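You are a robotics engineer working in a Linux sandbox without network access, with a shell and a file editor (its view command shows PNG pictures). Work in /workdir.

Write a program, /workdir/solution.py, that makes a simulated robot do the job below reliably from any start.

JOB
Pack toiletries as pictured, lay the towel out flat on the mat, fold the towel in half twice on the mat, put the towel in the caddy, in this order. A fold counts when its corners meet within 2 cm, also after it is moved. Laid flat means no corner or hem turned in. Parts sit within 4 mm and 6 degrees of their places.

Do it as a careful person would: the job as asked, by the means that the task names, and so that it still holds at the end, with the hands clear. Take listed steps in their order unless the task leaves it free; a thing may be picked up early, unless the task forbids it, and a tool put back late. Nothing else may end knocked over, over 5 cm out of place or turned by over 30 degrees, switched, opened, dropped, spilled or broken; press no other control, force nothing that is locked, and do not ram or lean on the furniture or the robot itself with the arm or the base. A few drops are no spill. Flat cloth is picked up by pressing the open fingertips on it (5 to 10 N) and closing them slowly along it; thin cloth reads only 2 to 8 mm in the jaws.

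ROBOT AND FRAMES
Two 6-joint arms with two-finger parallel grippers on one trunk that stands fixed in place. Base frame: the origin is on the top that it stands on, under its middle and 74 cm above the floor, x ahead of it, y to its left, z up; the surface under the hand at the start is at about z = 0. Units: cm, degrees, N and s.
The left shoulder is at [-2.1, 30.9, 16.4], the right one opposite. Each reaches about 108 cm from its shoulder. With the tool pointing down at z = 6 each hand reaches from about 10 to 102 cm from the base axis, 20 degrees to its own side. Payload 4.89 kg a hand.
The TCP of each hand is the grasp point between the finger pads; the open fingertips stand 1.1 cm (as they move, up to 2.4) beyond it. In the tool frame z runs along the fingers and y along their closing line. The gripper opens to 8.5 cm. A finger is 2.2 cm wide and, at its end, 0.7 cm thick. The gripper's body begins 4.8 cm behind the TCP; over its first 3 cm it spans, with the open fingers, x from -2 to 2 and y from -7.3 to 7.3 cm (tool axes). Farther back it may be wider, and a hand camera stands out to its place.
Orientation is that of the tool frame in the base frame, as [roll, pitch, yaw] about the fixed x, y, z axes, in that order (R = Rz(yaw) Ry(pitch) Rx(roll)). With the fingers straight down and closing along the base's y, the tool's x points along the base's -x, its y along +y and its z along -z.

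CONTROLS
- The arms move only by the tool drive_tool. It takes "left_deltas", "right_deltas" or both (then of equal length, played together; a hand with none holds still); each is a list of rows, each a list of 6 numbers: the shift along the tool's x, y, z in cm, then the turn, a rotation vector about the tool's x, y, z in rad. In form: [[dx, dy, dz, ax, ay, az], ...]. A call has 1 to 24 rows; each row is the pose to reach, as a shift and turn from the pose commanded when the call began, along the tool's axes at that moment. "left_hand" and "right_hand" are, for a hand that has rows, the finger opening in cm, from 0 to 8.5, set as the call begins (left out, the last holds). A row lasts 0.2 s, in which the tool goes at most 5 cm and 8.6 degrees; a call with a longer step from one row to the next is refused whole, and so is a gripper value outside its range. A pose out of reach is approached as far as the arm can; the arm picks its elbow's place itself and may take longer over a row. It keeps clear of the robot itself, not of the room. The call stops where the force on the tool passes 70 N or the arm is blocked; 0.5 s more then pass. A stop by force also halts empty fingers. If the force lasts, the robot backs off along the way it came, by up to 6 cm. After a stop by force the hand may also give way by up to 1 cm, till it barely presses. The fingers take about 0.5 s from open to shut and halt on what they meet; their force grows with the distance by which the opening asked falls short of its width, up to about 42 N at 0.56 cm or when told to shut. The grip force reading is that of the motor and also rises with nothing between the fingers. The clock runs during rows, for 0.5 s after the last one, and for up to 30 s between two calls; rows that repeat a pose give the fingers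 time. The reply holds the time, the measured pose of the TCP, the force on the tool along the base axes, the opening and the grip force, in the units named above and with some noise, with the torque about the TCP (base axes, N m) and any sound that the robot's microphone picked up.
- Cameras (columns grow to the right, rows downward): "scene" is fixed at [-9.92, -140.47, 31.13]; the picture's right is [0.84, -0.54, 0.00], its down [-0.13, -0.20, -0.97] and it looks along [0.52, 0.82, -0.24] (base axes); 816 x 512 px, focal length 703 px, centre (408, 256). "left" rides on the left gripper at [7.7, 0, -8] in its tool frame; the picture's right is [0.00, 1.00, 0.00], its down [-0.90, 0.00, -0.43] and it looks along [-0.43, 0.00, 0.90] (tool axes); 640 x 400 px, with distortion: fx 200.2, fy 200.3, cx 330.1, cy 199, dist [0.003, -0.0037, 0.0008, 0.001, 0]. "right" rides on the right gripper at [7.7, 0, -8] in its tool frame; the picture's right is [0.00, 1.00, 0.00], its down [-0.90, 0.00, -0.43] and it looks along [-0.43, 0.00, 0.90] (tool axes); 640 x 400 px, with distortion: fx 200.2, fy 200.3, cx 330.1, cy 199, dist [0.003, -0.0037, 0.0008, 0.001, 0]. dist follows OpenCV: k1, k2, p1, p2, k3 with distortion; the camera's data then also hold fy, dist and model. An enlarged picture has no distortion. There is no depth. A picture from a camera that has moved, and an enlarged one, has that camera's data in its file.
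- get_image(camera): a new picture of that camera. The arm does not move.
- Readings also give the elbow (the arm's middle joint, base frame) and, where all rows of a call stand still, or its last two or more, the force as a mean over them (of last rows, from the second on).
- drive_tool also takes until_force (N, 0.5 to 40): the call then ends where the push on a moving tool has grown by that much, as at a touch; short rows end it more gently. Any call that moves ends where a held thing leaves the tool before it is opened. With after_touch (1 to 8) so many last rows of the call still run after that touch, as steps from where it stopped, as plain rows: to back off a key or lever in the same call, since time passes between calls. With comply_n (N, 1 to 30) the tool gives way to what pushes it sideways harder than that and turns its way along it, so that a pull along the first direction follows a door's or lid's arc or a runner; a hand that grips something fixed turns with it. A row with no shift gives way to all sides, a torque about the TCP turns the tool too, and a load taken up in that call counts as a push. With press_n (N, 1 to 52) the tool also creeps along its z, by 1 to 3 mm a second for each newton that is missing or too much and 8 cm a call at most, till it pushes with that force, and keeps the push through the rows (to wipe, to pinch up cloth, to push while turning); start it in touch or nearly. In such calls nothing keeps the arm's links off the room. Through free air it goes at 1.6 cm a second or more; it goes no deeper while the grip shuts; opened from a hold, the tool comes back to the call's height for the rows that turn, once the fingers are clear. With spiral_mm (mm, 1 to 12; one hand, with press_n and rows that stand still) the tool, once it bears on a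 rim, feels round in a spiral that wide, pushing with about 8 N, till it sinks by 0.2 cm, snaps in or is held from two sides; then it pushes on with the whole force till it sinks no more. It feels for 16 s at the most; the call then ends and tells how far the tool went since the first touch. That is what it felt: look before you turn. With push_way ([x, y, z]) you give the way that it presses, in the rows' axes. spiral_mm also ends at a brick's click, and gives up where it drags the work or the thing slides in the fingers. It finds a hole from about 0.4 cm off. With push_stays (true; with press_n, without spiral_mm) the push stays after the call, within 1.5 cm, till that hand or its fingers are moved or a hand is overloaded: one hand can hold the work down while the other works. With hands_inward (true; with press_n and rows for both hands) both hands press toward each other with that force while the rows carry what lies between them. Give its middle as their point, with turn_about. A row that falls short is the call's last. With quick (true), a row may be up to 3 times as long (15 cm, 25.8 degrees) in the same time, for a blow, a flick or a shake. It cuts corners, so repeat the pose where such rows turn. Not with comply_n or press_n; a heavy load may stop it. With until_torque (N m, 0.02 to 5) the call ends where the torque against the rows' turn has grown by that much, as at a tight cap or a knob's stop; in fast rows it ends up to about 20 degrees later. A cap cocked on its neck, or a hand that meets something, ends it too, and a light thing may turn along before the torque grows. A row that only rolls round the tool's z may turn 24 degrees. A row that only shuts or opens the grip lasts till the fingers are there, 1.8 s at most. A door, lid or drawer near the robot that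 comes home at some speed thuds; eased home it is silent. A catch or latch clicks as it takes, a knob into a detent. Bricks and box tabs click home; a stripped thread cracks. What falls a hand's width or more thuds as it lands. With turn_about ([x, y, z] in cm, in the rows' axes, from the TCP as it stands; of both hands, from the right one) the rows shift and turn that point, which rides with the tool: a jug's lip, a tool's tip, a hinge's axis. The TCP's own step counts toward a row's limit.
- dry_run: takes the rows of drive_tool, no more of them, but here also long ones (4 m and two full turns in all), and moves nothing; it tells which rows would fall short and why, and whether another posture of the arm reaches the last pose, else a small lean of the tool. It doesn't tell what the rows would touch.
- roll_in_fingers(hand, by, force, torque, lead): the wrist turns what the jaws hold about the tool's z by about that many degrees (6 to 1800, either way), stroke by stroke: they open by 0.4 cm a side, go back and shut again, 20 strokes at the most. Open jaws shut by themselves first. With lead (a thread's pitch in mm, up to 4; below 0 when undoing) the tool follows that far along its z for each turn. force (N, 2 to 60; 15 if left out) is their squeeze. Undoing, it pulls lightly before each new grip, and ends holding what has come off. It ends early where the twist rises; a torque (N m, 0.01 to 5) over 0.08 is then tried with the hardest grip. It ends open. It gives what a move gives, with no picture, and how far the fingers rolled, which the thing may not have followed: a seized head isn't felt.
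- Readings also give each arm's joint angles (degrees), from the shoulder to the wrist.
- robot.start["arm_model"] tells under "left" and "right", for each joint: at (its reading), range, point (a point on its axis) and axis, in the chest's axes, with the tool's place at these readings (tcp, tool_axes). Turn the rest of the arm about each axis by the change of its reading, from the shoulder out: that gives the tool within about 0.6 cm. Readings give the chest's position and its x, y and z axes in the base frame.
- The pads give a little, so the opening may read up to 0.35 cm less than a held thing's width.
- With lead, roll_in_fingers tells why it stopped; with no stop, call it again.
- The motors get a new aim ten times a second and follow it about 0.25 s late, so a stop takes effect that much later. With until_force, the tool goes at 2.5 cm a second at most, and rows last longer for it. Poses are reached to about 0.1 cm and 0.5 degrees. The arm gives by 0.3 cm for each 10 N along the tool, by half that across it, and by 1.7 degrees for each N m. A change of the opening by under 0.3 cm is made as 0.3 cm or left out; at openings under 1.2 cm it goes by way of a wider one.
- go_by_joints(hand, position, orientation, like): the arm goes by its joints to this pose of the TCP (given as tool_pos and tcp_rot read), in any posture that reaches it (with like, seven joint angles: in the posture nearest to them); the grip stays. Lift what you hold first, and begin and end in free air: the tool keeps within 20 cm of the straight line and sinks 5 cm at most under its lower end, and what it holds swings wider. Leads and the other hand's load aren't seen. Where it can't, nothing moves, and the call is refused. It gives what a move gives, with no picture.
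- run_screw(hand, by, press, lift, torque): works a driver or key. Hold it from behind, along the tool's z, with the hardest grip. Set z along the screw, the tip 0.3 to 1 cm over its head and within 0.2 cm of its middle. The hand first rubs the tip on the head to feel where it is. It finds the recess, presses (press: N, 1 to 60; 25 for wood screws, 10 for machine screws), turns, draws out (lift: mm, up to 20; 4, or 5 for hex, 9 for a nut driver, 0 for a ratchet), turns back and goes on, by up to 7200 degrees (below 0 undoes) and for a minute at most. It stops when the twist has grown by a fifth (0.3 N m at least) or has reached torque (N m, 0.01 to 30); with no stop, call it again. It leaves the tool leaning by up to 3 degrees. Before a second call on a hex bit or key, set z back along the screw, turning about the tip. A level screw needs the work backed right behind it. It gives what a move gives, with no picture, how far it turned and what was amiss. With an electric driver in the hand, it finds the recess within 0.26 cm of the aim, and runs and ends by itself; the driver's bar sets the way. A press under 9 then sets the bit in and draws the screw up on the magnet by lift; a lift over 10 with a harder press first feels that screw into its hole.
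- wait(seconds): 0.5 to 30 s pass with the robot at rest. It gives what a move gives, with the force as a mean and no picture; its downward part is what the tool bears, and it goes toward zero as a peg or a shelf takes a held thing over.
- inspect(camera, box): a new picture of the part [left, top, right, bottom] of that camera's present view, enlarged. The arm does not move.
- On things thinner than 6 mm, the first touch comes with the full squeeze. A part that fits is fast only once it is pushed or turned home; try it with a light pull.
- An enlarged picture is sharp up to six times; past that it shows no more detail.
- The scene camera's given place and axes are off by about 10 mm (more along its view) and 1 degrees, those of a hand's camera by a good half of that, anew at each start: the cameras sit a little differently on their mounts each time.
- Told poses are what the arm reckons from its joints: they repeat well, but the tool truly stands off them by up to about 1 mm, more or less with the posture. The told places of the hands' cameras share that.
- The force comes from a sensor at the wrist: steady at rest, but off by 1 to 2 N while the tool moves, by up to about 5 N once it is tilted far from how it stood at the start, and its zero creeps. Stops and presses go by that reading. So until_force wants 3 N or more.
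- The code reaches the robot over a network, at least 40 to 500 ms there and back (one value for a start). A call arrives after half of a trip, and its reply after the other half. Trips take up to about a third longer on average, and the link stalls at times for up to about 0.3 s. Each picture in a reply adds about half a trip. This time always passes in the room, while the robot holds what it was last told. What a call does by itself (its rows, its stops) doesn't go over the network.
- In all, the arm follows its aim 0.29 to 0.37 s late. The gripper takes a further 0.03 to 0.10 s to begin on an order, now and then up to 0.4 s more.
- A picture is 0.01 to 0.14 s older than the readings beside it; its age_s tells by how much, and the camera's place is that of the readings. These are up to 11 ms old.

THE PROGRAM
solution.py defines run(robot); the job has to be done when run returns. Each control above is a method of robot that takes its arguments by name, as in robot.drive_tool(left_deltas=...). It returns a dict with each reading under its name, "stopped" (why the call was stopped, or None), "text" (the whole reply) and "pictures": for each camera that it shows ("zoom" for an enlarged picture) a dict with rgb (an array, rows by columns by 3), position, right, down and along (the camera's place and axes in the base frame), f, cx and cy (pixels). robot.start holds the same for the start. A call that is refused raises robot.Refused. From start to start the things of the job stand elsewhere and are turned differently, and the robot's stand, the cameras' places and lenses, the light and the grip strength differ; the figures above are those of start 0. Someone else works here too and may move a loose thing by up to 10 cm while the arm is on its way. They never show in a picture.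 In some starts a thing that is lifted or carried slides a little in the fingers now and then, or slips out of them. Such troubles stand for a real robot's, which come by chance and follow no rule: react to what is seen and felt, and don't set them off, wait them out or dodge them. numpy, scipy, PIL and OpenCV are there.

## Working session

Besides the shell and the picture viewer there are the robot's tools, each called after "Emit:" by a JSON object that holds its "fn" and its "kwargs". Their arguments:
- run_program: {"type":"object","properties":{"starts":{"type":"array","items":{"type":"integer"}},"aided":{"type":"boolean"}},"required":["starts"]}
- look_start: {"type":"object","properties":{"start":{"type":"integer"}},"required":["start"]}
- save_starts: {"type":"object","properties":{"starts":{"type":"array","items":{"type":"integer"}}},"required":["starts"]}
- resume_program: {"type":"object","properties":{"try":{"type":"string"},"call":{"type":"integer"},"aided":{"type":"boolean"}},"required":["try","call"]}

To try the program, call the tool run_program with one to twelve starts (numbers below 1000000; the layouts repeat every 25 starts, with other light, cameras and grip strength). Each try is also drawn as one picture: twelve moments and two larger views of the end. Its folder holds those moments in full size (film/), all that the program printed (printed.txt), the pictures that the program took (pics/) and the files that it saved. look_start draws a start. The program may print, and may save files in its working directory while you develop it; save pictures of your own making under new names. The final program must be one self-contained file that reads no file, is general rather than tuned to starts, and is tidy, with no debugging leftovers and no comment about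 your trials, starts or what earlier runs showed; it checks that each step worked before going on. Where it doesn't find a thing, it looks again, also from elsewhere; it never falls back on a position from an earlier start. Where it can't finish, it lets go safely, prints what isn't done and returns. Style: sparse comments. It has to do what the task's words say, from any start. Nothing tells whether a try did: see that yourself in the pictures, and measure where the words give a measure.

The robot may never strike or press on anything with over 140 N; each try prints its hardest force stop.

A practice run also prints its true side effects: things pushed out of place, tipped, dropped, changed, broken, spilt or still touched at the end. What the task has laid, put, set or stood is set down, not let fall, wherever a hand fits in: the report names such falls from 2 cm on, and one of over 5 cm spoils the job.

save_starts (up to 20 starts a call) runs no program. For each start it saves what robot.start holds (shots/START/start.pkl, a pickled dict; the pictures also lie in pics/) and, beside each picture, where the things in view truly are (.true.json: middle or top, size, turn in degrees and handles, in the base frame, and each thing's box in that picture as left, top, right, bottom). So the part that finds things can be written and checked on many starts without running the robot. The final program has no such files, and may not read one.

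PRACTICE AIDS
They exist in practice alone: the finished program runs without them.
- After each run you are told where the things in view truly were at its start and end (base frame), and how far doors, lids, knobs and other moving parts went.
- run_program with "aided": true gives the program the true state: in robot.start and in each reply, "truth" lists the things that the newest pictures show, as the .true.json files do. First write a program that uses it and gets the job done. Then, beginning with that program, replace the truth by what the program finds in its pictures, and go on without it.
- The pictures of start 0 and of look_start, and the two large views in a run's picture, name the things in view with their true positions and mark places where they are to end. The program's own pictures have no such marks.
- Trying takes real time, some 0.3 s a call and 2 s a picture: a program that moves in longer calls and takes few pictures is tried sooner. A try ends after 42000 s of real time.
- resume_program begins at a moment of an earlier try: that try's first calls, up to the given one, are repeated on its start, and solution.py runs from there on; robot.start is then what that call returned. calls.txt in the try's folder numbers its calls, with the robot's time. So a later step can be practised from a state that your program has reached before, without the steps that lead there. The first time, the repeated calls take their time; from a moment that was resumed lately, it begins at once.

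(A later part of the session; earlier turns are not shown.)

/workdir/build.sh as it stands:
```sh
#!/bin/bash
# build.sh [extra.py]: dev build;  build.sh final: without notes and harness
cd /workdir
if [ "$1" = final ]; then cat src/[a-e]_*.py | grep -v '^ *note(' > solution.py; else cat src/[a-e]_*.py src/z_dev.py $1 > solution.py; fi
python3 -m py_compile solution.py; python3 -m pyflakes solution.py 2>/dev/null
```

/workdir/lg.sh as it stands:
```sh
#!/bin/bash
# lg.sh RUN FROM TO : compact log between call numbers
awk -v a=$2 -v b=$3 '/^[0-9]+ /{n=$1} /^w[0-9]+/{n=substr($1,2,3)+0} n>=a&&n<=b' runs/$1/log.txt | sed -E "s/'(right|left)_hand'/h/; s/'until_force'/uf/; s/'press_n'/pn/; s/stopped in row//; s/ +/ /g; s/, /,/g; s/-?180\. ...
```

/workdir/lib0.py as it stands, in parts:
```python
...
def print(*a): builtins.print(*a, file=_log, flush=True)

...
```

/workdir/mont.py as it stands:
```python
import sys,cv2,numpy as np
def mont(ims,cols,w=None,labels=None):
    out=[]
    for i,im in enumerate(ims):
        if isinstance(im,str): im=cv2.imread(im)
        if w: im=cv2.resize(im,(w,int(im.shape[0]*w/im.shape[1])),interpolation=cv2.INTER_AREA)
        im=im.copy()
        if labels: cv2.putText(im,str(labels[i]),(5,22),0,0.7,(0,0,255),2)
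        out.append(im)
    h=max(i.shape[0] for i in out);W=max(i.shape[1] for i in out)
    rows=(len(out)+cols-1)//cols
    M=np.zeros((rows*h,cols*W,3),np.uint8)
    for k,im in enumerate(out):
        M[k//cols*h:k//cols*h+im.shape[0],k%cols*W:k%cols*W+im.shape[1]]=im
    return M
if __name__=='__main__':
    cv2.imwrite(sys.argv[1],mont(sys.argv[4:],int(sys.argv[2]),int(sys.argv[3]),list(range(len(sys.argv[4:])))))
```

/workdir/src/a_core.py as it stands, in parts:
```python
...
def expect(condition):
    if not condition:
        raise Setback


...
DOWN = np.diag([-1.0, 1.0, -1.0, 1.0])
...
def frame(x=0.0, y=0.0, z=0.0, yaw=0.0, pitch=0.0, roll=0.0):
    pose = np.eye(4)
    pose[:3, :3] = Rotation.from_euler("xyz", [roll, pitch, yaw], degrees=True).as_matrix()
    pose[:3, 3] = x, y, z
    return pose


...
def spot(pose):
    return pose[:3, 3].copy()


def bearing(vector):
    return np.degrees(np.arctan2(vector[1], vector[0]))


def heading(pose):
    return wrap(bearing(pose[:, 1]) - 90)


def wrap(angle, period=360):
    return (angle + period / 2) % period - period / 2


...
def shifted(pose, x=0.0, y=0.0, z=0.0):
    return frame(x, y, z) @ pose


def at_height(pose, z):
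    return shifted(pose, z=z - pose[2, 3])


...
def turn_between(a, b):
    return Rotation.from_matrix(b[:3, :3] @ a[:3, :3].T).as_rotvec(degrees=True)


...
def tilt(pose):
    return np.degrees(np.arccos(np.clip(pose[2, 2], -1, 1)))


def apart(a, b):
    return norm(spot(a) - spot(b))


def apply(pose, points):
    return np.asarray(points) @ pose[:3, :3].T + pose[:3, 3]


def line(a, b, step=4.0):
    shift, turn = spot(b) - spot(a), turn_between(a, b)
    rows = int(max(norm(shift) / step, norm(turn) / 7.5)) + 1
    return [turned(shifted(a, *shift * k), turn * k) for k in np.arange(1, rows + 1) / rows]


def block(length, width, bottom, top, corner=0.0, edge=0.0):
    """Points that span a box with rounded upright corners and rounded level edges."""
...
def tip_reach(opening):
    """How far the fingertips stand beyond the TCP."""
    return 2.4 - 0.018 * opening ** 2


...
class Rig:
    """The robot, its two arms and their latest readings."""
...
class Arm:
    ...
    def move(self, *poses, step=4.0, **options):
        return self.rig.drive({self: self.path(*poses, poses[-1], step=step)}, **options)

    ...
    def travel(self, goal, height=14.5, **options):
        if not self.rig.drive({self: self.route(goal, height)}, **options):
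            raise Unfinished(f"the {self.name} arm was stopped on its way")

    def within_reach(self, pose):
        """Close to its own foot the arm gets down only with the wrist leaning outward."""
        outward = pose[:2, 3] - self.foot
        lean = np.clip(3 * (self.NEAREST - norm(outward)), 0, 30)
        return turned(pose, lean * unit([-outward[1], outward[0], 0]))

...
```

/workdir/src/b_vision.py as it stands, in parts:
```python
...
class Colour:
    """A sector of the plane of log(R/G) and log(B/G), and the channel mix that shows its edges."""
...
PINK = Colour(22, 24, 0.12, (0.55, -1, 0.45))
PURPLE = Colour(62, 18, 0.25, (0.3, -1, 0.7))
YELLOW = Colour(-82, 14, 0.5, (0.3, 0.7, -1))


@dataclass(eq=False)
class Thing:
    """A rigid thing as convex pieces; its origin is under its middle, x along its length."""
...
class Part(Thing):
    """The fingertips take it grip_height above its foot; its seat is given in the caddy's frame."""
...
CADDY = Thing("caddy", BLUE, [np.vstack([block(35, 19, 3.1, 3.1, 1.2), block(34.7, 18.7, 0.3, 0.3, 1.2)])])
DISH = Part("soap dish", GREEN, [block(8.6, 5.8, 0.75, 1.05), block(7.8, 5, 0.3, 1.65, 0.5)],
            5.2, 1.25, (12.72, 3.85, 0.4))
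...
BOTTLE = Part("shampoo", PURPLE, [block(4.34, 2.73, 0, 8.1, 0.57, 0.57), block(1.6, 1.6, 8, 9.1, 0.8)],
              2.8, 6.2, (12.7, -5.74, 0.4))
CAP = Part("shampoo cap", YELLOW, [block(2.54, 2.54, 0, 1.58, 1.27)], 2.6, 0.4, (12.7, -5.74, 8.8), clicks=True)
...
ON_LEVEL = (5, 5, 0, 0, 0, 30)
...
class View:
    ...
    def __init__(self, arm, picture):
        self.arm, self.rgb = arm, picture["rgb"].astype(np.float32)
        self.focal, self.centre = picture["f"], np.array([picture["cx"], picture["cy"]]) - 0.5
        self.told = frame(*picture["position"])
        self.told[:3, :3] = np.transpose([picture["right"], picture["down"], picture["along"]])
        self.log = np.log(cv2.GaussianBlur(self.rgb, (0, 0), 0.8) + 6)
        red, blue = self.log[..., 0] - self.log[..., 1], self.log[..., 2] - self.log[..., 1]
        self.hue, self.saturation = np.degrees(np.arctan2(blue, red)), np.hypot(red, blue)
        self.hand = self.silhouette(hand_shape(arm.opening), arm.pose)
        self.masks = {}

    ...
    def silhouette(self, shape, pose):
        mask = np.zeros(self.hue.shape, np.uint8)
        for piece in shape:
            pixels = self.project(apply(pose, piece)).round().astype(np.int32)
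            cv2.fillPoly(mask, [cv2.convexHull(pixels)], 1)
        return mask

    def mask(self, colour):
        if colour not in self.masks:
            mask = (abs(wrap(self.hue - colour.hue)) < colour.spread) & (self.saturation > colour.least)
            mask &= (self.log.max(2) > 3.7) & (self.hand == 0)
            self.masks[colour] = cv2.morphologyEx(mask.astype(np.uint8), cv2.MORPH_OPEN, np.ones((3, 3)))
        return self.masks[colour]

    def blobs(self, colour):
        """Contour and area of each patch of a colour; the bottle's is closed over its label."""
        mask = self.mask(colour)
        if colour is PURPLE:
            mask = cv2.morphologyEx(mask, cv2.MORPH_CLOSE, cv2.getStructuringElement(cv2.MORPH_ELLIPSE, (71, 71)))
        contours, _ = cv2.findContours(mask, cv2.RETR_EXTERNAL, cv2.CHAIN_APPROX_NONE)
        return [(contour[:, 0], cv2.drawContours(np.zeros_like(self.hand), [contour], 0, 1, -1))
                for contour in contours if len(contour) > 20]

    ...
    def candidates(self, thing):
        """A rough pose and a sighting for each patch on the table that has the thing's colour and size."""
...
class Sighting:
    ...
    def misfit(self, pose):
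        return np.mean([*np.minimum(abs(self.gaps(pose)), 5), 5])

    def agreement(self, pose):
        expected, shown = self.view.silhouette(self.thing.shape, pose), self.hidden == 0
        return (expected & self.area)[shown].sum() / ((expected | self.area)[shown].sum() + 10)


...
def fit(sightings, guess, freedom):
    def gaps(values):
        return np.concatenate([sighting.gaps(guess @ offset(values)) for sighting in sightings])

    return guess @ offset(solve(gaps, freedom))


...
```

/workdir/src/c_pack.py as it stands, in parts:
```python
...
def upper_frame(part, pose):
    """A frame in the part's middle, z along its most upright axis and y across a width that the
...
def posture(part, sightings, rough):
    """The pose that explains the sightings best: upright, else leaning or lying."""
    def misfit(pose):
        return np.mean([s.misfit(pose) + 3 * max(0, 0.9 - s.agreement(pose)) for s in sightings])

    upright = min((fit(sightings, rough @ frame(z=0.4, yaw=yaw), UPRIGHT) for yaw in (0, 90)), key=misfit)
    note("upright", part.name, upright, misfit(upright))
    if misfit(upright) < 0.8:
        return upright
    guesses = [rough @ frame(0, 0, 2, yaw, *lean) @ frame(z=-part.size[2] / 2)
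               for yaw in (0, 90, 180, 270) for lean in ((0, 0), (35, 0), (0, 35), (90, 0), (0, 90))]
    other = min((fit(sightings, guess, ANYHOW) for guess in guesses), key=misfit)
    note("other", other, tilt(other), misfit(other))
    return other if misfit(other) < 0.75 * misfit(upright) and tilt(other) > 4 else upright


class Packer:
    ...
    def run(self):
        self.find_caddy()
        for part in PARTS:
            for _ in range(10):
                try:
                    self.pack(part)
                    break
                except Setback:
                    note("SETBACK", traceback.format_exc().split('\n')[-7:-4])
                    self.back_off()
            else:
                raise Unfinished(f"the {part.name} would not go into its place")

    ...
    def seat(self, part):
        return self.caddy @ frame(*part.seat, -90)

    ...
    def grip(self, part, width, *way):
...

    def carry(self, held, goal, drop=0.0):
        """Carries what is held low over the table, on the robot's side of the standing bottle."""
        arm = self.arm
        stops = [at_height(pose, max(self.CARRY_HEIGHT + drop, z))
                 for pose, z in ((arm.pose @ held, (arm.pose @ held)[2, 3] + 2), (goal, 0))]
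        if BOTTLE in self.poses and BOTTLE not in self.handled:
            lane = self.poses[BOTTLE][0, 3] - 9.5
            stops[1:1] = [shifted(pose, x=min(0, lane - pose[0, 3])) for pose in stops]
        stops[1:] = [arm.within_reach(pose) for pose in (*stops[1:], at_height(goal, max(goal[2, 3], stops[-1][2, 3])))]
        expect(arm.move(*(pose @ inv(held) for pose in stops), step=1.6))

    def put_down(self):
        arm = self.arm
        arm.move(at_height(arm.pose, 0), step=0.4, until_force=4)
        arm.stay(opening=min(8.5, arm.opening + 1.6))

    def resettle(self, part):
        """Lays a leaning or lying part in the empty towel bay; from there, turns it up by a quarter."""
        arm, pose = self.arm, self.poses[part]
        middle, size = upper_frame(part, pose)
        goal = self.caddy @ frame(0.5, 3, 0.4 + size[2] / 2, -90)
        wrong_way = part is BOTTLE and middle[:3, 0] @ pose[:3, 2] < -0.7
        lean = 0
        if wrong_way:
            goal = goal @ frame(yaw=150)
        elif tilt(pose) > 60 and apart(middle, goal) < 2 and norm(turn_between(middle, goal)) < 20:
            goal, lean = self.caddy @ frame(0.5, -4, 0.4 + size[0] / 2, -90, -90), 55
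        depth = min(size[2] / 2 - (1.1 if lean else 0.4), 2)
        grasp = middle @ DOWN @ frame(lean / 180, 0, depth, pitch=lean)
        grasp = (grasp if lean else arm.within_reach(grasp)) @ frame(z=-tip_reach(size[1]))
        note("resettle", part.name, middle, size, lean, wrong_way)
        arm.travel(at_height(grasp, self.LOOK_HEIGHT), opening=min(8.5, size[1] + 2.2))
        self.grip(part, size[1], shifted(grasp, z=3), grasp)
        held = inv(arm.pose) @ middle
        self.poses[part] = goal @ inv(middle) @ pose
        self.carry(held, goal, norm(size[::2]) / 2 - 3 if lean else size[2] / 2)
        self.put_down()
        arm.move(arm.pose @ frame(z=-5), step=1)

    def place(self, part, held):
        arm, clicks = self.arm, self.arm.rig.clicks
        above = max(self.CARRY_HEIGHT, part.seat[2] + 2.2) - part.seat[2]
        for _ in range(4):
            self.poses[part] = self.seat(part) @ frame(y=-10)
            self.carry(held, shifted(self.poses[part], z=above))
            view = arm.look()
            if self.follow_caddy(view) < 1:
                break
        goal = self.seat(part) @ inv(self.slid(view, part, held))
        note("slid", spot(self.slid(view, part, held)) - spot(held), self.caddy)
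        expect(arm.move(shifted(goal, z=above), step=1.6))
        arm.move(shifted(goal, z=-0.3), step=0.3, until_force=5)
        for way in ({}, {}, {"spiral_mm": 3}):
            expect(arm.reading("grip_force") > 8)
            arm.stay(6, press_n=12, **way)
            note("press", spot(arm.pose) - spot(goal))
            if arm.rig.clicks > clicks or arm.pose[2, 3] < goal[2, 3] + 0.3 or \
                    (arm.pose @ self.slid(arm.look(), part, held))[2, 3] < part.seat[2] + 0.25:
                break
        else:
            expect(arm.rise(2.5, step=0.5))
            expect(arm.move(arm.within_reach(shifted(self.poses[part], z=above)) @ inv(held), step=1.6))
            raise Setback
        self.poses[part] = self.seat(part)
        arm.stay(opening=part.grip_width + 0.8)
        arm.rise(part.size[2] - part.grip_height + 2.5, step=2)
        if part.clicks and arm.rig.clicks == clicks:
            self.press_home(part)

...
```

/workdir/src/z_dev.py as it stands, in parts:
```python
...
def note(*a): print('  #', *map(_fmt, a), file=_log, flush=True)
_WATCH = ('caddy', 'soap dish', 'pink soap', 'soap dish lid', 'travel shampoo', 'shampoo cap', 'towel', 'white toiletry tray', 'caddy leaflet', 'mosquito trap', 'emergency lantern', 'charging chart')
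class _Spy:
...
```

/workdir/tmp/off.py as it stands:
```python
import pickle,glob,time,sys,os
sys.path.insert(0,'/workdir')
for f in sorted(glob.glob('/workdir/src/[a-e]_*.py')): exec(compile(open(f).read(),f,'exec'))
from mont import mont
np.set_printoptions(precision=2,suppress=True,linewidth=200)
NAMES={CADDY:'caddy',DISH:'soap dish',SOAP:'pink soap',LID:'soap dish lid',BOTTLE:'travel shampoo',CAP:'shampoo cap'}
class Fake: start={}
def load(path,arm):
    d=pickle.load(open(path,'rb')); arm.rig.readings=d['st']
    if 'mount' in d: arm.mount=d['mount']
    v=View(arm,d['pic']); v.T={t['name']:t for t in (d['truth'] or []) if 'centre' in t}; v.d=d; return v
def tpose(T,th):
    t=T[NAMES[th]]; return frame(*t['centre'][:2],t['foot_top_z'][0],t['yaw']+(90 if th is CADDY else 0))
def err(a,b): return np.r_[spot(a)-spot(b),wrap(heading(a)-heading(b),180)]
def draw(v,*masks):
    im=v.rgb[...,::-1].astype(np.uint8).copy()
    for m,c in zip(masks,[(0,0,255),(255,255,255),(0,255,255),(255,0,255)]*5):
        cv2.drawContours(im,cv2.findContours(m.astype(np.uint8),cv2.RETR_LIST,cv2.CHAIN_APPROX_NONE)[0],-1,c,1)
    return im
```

View /workdir/tmp/m.jpg

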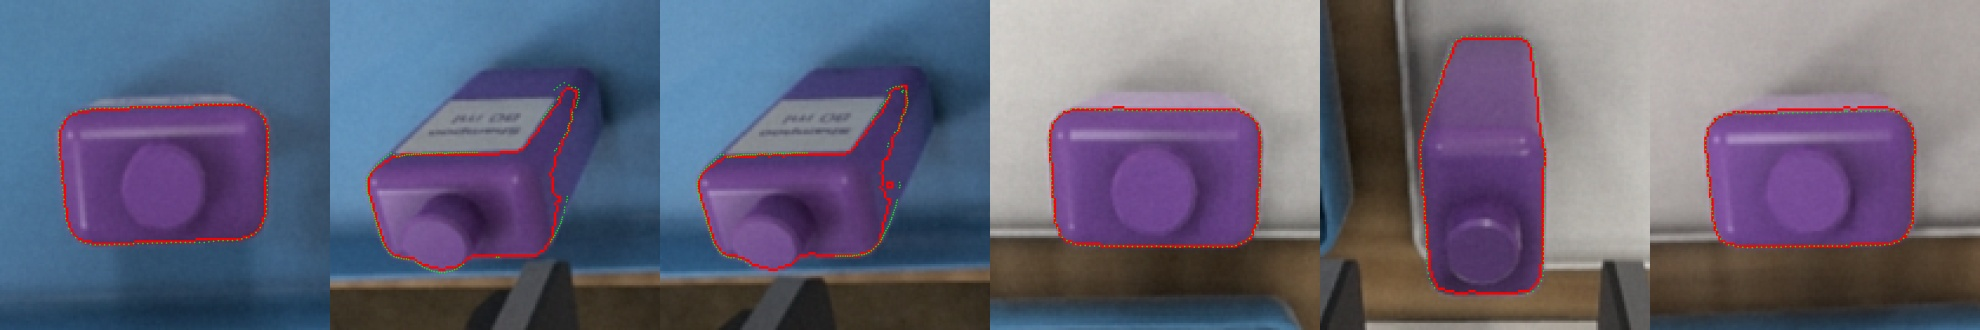

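```bash
cd /workdir && python3 - <<'E'
p='src/b_vision.py'; s=open(p).read()
s=s.replace("PURPLE = Colour(62, 18, 0.25, (0.3, -1, 0.7))","PURPLE = Colour(75, 31, 0.27, (0.5, -1, 0.5))")
s=s.replace("cv2.getStructuringElement(cv2.MORPH_ELLIPSE, (71, 71))","np.ones((35, 35))")
open(p,'w').write(s)
p='src/c_pack.py'; s=open(p).read()
s=s.replace('''    return other if misfit(other) < 0.75 * misfit(upright) and tilt(other) > 4 else upright
''','''    if misfit(other) > 0.75 * misfit(upright) or abs(wrap(tilt(other), 180)) < {BOTTLE: 15, CAP: 45}.get(part, 4):
        return upright
    if part is CAP:
        half = frame(z=part.size[2] / 2)
        return frame(*spot(other @ half), bearing(other[:, 2]), 90) @ inv(half)
    return other
''')
s=s.replace("for _ in range(10):\n                try:\n                    self.pack","for _ in range(16):\n                try:\n                    self.pack")
a=s.index('    def carry('); b=s.index('    def put_down')
s=s[:a]+'''    def carry(self, part, held, goal, height):
        """Carries the part low over the table, on the robot's side of the standing bottle."""
        arm = self.arm
        start = arm.pose @ held
        stops = [at_height(start, max(height, start[2, 3] + 1.5)), at_height(goal, height)]
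        if BOTTLE in self.poses and BOTTLE not in self.handled and not self.is_in_bay(start):
            lane = self.poses[BOTTLE][0, 3] - 9.5
            stops[1:1] = [shifted(pose, x=min(0, lane - pose[0, 3])) for pose in stops]
        stops.append(at_height(goal, max(height, goal[2, 3])))
        stops[1:] = map(arm.within_reach, stops[1:])
        arrived = arm.move(*(pose @ inv(held) for pose in stops), step=1.6)
        self.poses[part] = at_height(arm.pose @ held, 0.4)
        expect(arrived)

    def is_in_bay(self, pose):
        x, y, _ = apply(inv(self.caddy), spot(pose))
        return -17 < x < 7.5 and abs(y) < 9

'''+s[b:]
a=s.index('    def resettle('); b=s.index('    def place(')
s=s[:a]+'''    def resettle(self, part):
        """Lays a leaning or lying part in the empty towel bay; from there, turns it up by a quarter."""
        arm, pose = self.arm, self.poses[part]
        middle, size = upper_frame(part, pose)
        goal = self.caddy @ frame(0.5, 3, 0.4 + size[2] / 2, -90)
        lean, height = 0, size[2] / 2 + (2 if self.is_in_bay(middle) and tilt(middle) < 8 else self.CARRY_HEIGHT)
        if part is CAP and tilt(pose) > 135:
            middle = frame(*spot(middle), -90)
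        elif tilt(middle) < 12:
            middle = frame(*spot(middle), heading(middle))
        if part is BOTTLE and middle[:3, 0] @ pose[:3, 2] < -0.7:
            goal = goal @ frame(3, yaw=150)
        elif tilt(pose) > 60 and apart(middle, goal) < 2 and norm(turn_between(middle, goal)) < 20:
            goal = self.caddy @ frame(0.5, -5, 0.4 + size[0] / 2, -90, -90)
            lean, height = 52, norm(size[::2]) / 2 + 1.5
        depth = min(size[2] / 2 - (1.3 if lean else 0.6), 2)
        grasp = middle @ DOWN @ frame(0.3 * bool(lean), 0, depth, pitch=lean)
        grasp = (grasp if lean else arm.within_reach(grasp)) @ frame(z=-tip_reach(size[1]))
        note("resettle", part.name, middle, size, lean, goal)
        arm.travel(at_height(grasp, self.LOOK_HEIGHT), opening=min(8.5, size[1] + 2))
        self.grip(part, size[1], shifted(grasp, z=3), grasp)
        self.carry(part, inv(arm.pose) @ middle, goal, height)
        self.put_down()
        arm.move(arm.pose @ frame(z=-5), step=1)

'''+s[b:]
s=s.replace('''            self.poses[part] = self.seat(part) @ frame(y=-10)
            self.carry(held, shifted(self.poses[part], z=above))
''','''            self.carry(part, held, self.seat(part) @ frame(0, -10, above), self.CARRY_HEIGHT)
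''')
s=s.replace('''note("SETBACK", traceback.format_exc().split('\\n')[-7:-4])''','''note("SETBACK", where())''')
open(p,'w').write(s)
p='src/z_dev.py'; s=open(p).read()
s=s.replace("_WATCH =","def where(): return [f'{f.name}:{f.line[:50]}' for f in traceback.extract_tb(sys.exc_info()[2]) if f.name != 'expect'][-1]\n_WATCH =")
open(p,'w').write(s)
E
./build.sh
python3 - <<'E'
import pickle,glob,cv2
from mont import mont
fs=sorted(glob.glob('/workdir/runs/017_*/towel.pkl'))
cv2.imwrite('/workdir/tmp/m.jpg',mont([pickle.load(open(f,'rb'))['pic']['rgb'][...,::-1] for f in fs],3,640,[f.split('start')[1][:3] for f in fs]))
E
```

```text
(no output)
```

View /workdir/tmp/m.jpg

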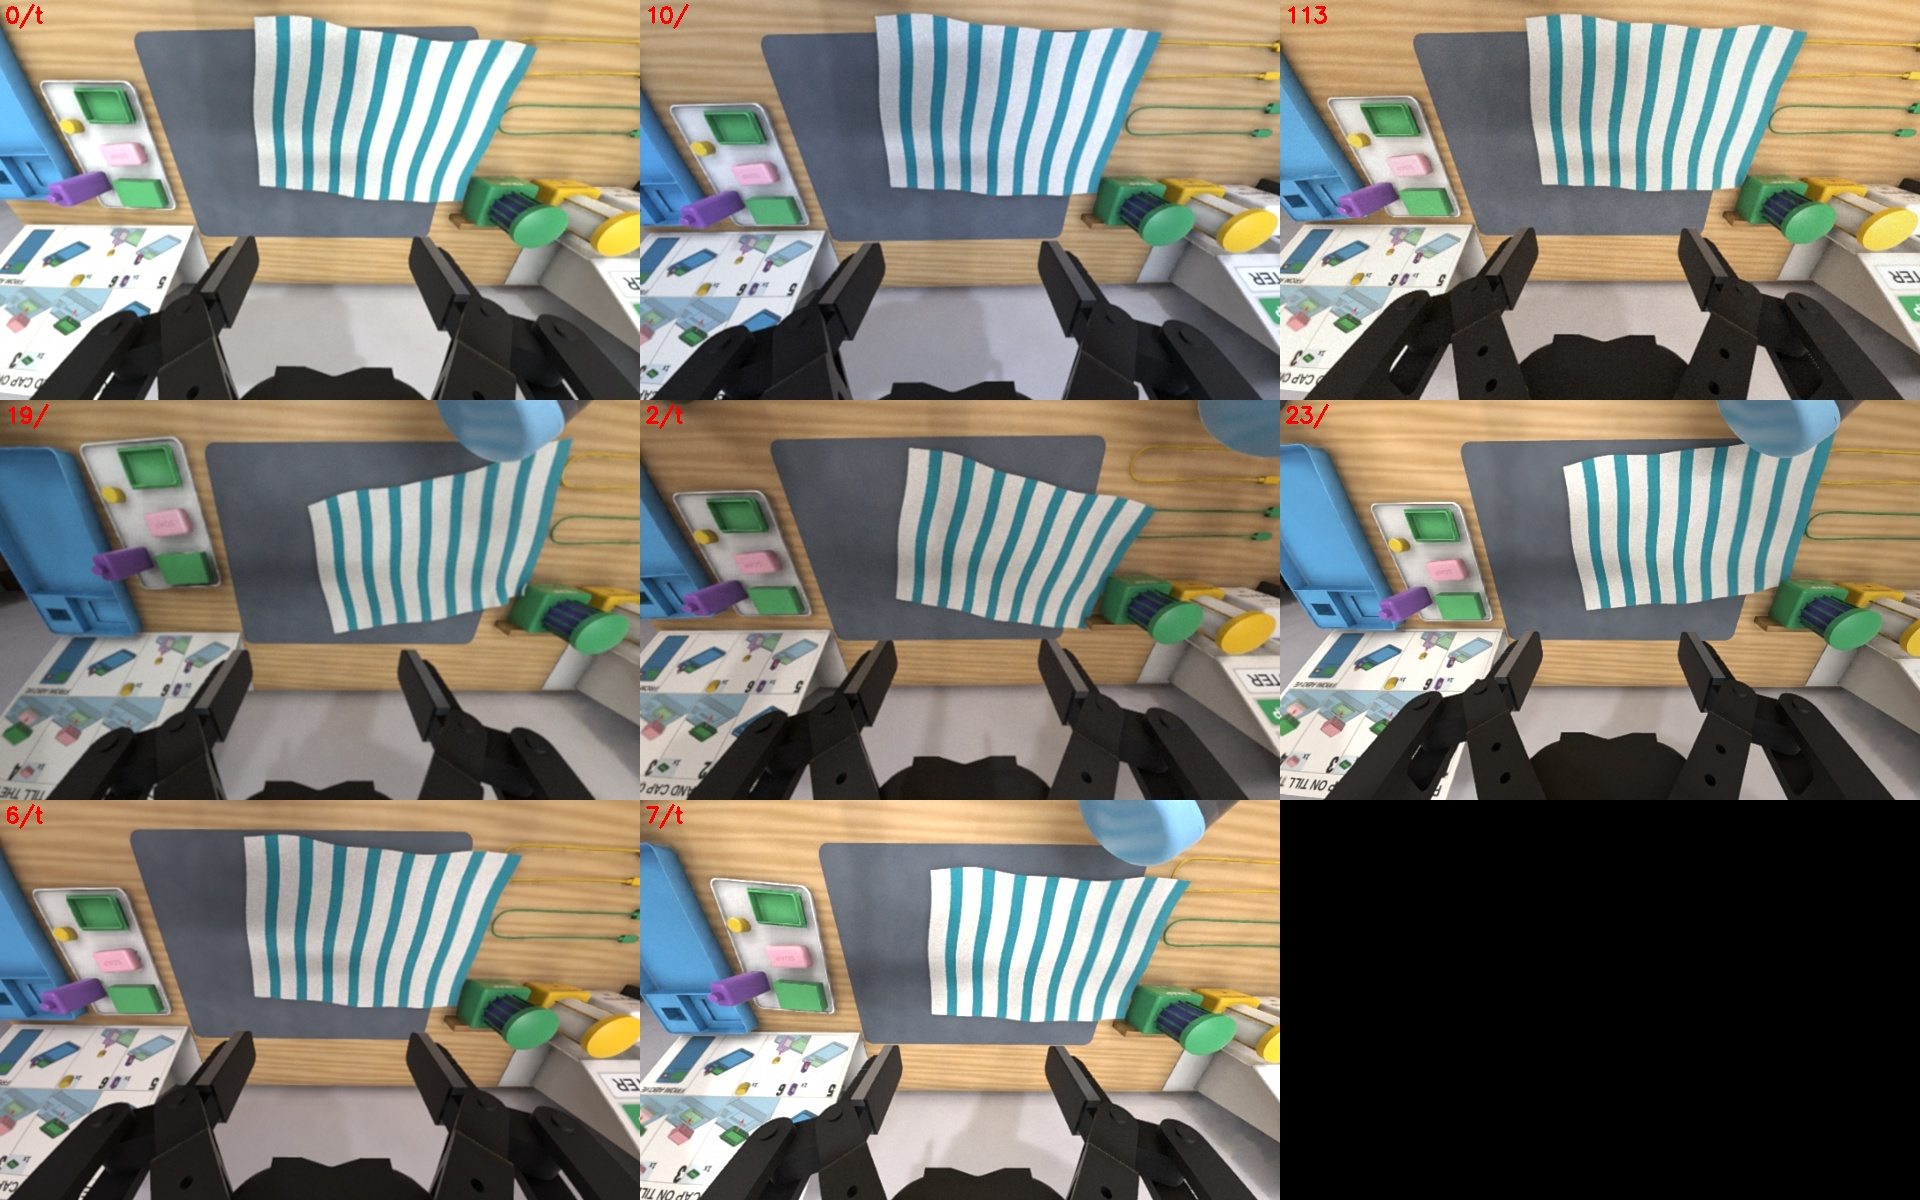

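```bash
cd /workdir && cat > tmp/t11.py <<'E'
exec(open('/workdir/tmp/off.py').read())
for f in sorted(glob.glob('runs/017_*/towel.pkl')):
    arm=Rig(Fake).right; v=load(f,arm)
    c=np.array(v.T['towel']['own_corners']); m=c.mean(0); c=m+(c-m)*.85
    ins=v.silhouette([c],np.eye(4))>0
    my=[t for t in v.d['truth'] if t['name']=='mat'][0]['top'][1]
    mat=v.silhouette([block(36,10,0,0)],frame(38.5,my-21,.2))>0
    teal=ins&(v.saturation>.5); white=ins&(v.saturation<.15)
    er=lambda m:cv2.erode(m.astype(np.uint8),np.ones((3,3)))>0
    P=lambda a:np.percentile(a,[2,50,98])
    r=v.log[...,0]-v.log[...,1]; b=v.log[...,2]-v.log[...,1]
    print(f[9:17],'teal hue',P(v.hue[er(teal)]%360).round(),'sat',P(v.saturation[er(teal)]),'| white',P(v.log[...,0][er(white)]),'r-b',P((r-b)[er(white)]),'| mat',P(v.log[...,0][mat]),'r-b',P((r-b)[mat]))
E
OMP_NUM_THREADS=1 python3 tmp/t11.py; ls runs/009_start4 runs/012_start4 runs/015_start4 | grep png | tr '\n' ' '; python3 mont.py tmp/m.jpg 5 400 runs/009_start4/w*.png runs/012_start4/w*.png
```

```text
start0/t teal hue [172. 173. 174.] sat [0.79 0.91 0.96] | white [5.33 5.51 5.56] r-b [-0.04 -0.    0.01] | mat [4.55 4.69 4.77] r-b [-0.19 -0.17 -0.12]
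start10/ teal hue [167. 168. 170.] sat [0.81 0.96 1.  ] | white [5.14 5.39 5.49] r-b [-0.12 -0.09 -0.07] | mat [4.31 4.46 4.55] r-b [-0.29 -0.27 -0.24]
start113 teal hue [174. 175. 176.] sat [0.69 0.82 0.9 ] | white [5.3  5.47 5.52] r-b [-0.02  0.04  0.09] | mat [4.5  4.64 4.76] r-b [-0.1  -0.08 -0.  ]
start19/ teal hue [172. 174. 174.] sat [0.69 0.84 0.94] | white [5.21 5.32 5.39] r-b [-0.04  0.03  0.04] | mat [4.16 4.4  4.61] r-b [-0.15 -0.13 -0.11]
start2/t teal hue [173. 174. 175.] sat [0.74 0.86 0.91] | white [5.13 5.29 5.37] r-b [0.01 0.07 0.08] | mat [4.28 4.4  4.55] r-b [-0.12 -0.1  -0.07]
start23/ teal hue [174. 175. 175.] sat [0.72 0.86 0.9 ] | white [5.26 5.4  5.53] r-b [-0.    0.06  0.08] | mat [4.34 4.63 4.78] r-b [-0.12 -0.1  -0.04]
start6/t teal hue [172. 173. 173.] sat [0.77 0.87 0.9 ] | white [5.16 5.37 5.49] r-b [-0.01  0.05  0.06] | mat [4.33 4.48 4.58] r-b [-0.13 -0.12 -0.1 ]
start7/t teal hue [172. 173. 174.] sat [0.73 0.87 0.92] | white [5.43 5.55 5.56] r-b [-0.02  0.03  0.05] | mat [4.41 4.71 4.84] r-b [-0.15 -0.13 -0.11]
film.png w01_shut.png w02_shut.png w03_rel.png w04_rel.png w05_rel.png w06_shut.png w07_arc.png w08_arc.png w09_arc.png w10_open.png w11_rel.png film.png w01_shut.png w02_arc.png w03_arc.png w04_open.png w05_rel.png w06_shut.png w07_up.png w08_over.png w09_over.png w10_over.png w11_over.png w12_over.png w13_over.png w14_rel.png film.png w01_down.png w02_open.png w03_rel.png w04_down.png w05_open.png w06_rel.png 
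```

View /workdir/tmp/m.jpg

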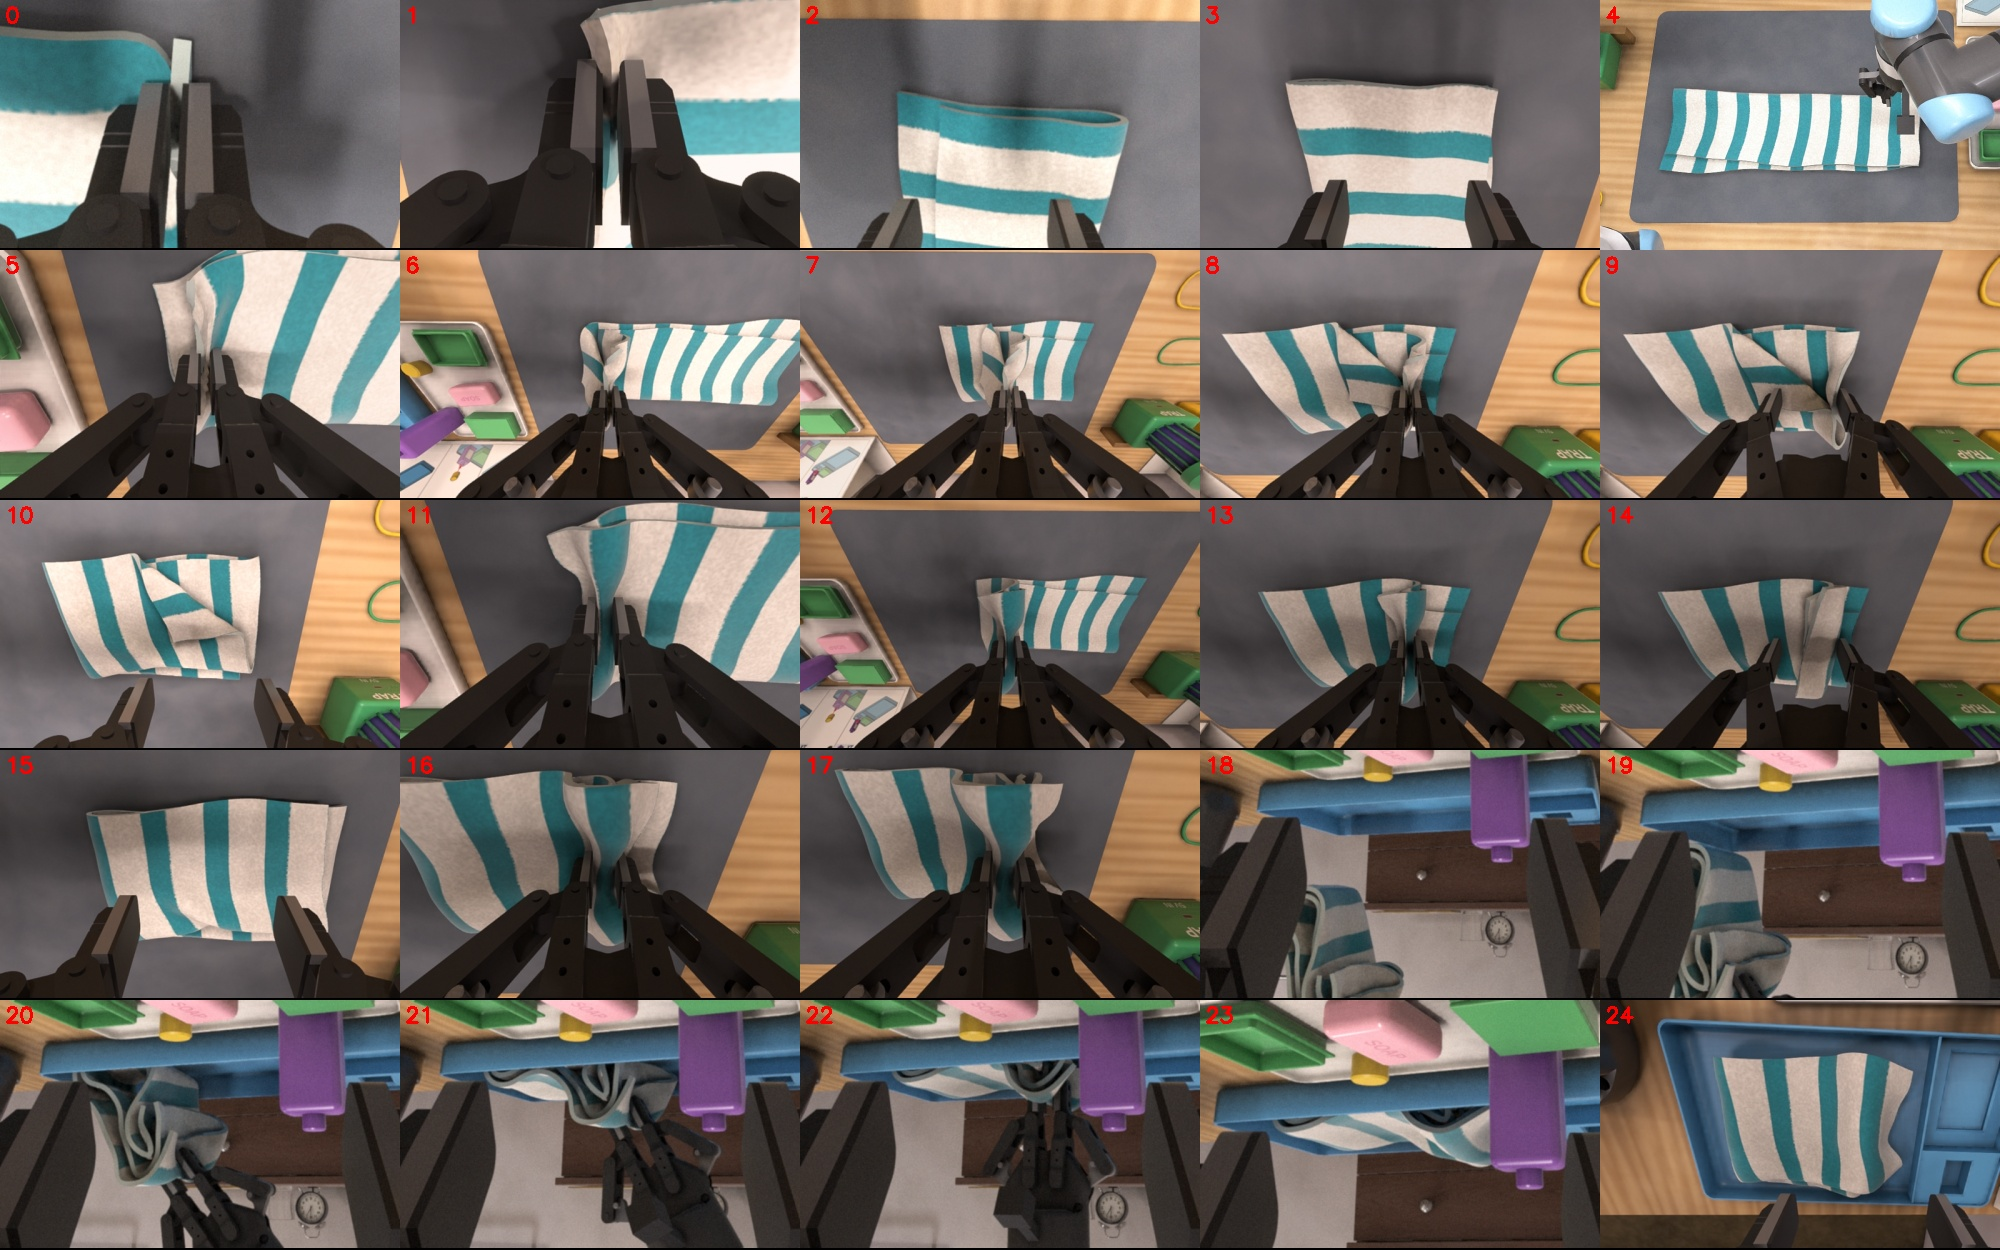

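```bash
cd /workdir && python3 - <<'E'
p='src/b_vision.py'; s=open(p).read()
s=s.replace('''YELLOW = Colour(-82, 14, 0.5, (0.3, 0.7, -1))
''','''YELLOW = Colour(-82, 14, 0.5, (0.3, 0.7, -1))
TEAL = Colour(173, 10, 0.45, (-1, 1, 0))
WOOD = Colour(-55, 16, 0.2, (1, 0, -1))
GREY = Colour(115, 40, 0.0, (-1, 0, 1))
''')
s=s.replace('''DISH = Part(''','''MAT = Thing("mat", GREY, [block(40, 55, 0.2, 0.2, 1.5)])
DISH = Part(''')
s=s.replace('''            mask &= (self.log.max(2) > 3.7)''','''            if colour is GREY:
                table = np.median(np.append(self.log[self.mask(WOOD) > 0, 0], 5))
                mask = self.neutral & (self.log[..., 0] < table - 0.35)
            mask &= (self.log.max(2) > 3.7)''')
s=s.replace('''        self.hand = self.silhouette''','''        self.neutral = (self.saturation < 0.3) & (red - blue < 0.24)
        self.hand = self.silhouette''')
open(p,'w').write(s)
E
cat > src/d_towel.py <<'E'
# ---------------------------------------------------------------- the towel

def towel_area(view):
    """The patch of teal stripes and of the white between them."""
    teal = view.mask(TEAL)
    weight = teal.astype(np.float32)
    level = cv2.blur(view.log[..., 1] * weight, (161, 161)) / (cv2.blur(weight, (161, 161)) + 1e-9)
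    between = (abs(wrap(view.hue - TEAL.hue)) < 12) & (cv2.dilate(teal, np.ones((7, 7))) > 0)
    white = (view.neutral | between) & (view.log[..., 1] > level - 0.05) & (level > 1) & (view.hand == 0)
    mask = cv2.morphologyEx(teal | white, cv2.MORPH_CLOSE, np.ones((5, 5)))
    count, labels = cv2.connectedComponents(cv2.morphologyEx(mask, cv2.MORPH_OPEN, np.ones((3, 3))))
    shares = np.bincount(labels[teal > 0], minlength=count + 1)[1:]
    return (labels == 1 + np.argmax(shares)).astype(np.uint8)

E
cat > tmp/t12.py <<'E'
exec(open('/workdir/tmp/off.py').read())
ims=[]
for f in sorted(glob.glob('runs/017_*/towel.pkl'))[:6]+[f'runs/009_start4/{n}.pkl' for n in ('w03_rel','w04_rel','w11_rel')]+[f'runs/012_start4/{n}.pkl' for n in ('w03_arc','w05_rel','w14_rel')]:
    arm=Rig(Fake).left if 'w03_rel' in f else Rig(Fake).right; v=load(f,arm)
    ims.append(draw(v,towel_area(v),v.mask(GREY)))
    for r,s in v.candidates(MAT):
        e=fit([s],r@frame(yaw=90),ON_LEVEL); print(f,spot(r),spot(e),heading(e),s.agreement(e),s.misfit(e))
cv2.imwrite('tmp/m.jpg',mont(ims,4,480))
E
OMP_NUM_THREADS=1 python3 tmp/t12.py
```

```text
runs/017_start0/towel.pkl [ 37.99 -32.     0.  ] [ 38.07 -31.91   0.  ] -179.45168040838385 0.42380160937320016 2.213282008211126
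runs/017_start10/towel.pkl [ 40.47 -44.22   0.  ] [ 38.43 -34.28   0.  ] -179.87592674899787 0.4413141615114529 2.5752151867538693
runs/017_start113/towel.pkl [ 37.79 -32.49   0.  ] [ 38.1 -31.8   0. ] -179.07849708210688 0.429291676998099 2.831086795372431
runs/017_start19/towel.pkl [37.04 21.78  0.  ] [39.5 21.8  0. ] -179.81890116333636 0.5037051244050006 2.6389292615144524
runs/017_start2/towel.pkl [38.74 -3.06  0.  ] [39.03 -2.7   0.  ] -179.35805970939708 0.5067825494205862 2.4413561169849918
runs/017_start23/towel.pkl [40.68 17.98  0.  ] [39.1  18.17  0.  ] -179.68136411366203 0.4351078990228013 2.9855479279406234
runs/009_start4/w03_rel.pkl [33.94 25.64  0.  ] [45.77 11.97  0.  ] 75.10120996261583 0.5750606856938651 4.929422751225746
runs/009_start4/w04_rel.pkl [34.94 -9.22  0.  ] [ 38.83 -29.66   0.  ] 71.03906946280523 0.6419027541128791 4.865525263049456
runs/009_start4/w11_rel.pkl [38.94 11.74  0.  ] [31.42  6.96  0.  ] 179.83673506843485 0.9518577164508285 1.3266880922873634
runs/012_start4/w03_arc.pkl [35.33  7.24  0.  ] [29.08  4.79  0.  ] -162.30123912513204 0.7187051609540784 4.82716738670707
runs/012_start4/w05_rel.pkl [44.23 16.94  0.  ] [25.38  8.94  0.  ] -157.27700155520577 0.026540401542874098 4.771138007748029
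runs/012_start4/w05_rel.pkl [34.11 13.67  0.  ] [47.22  7.03  0.  ] -178.7688611421217 0.24923743183851846 3.4948842215466196
```

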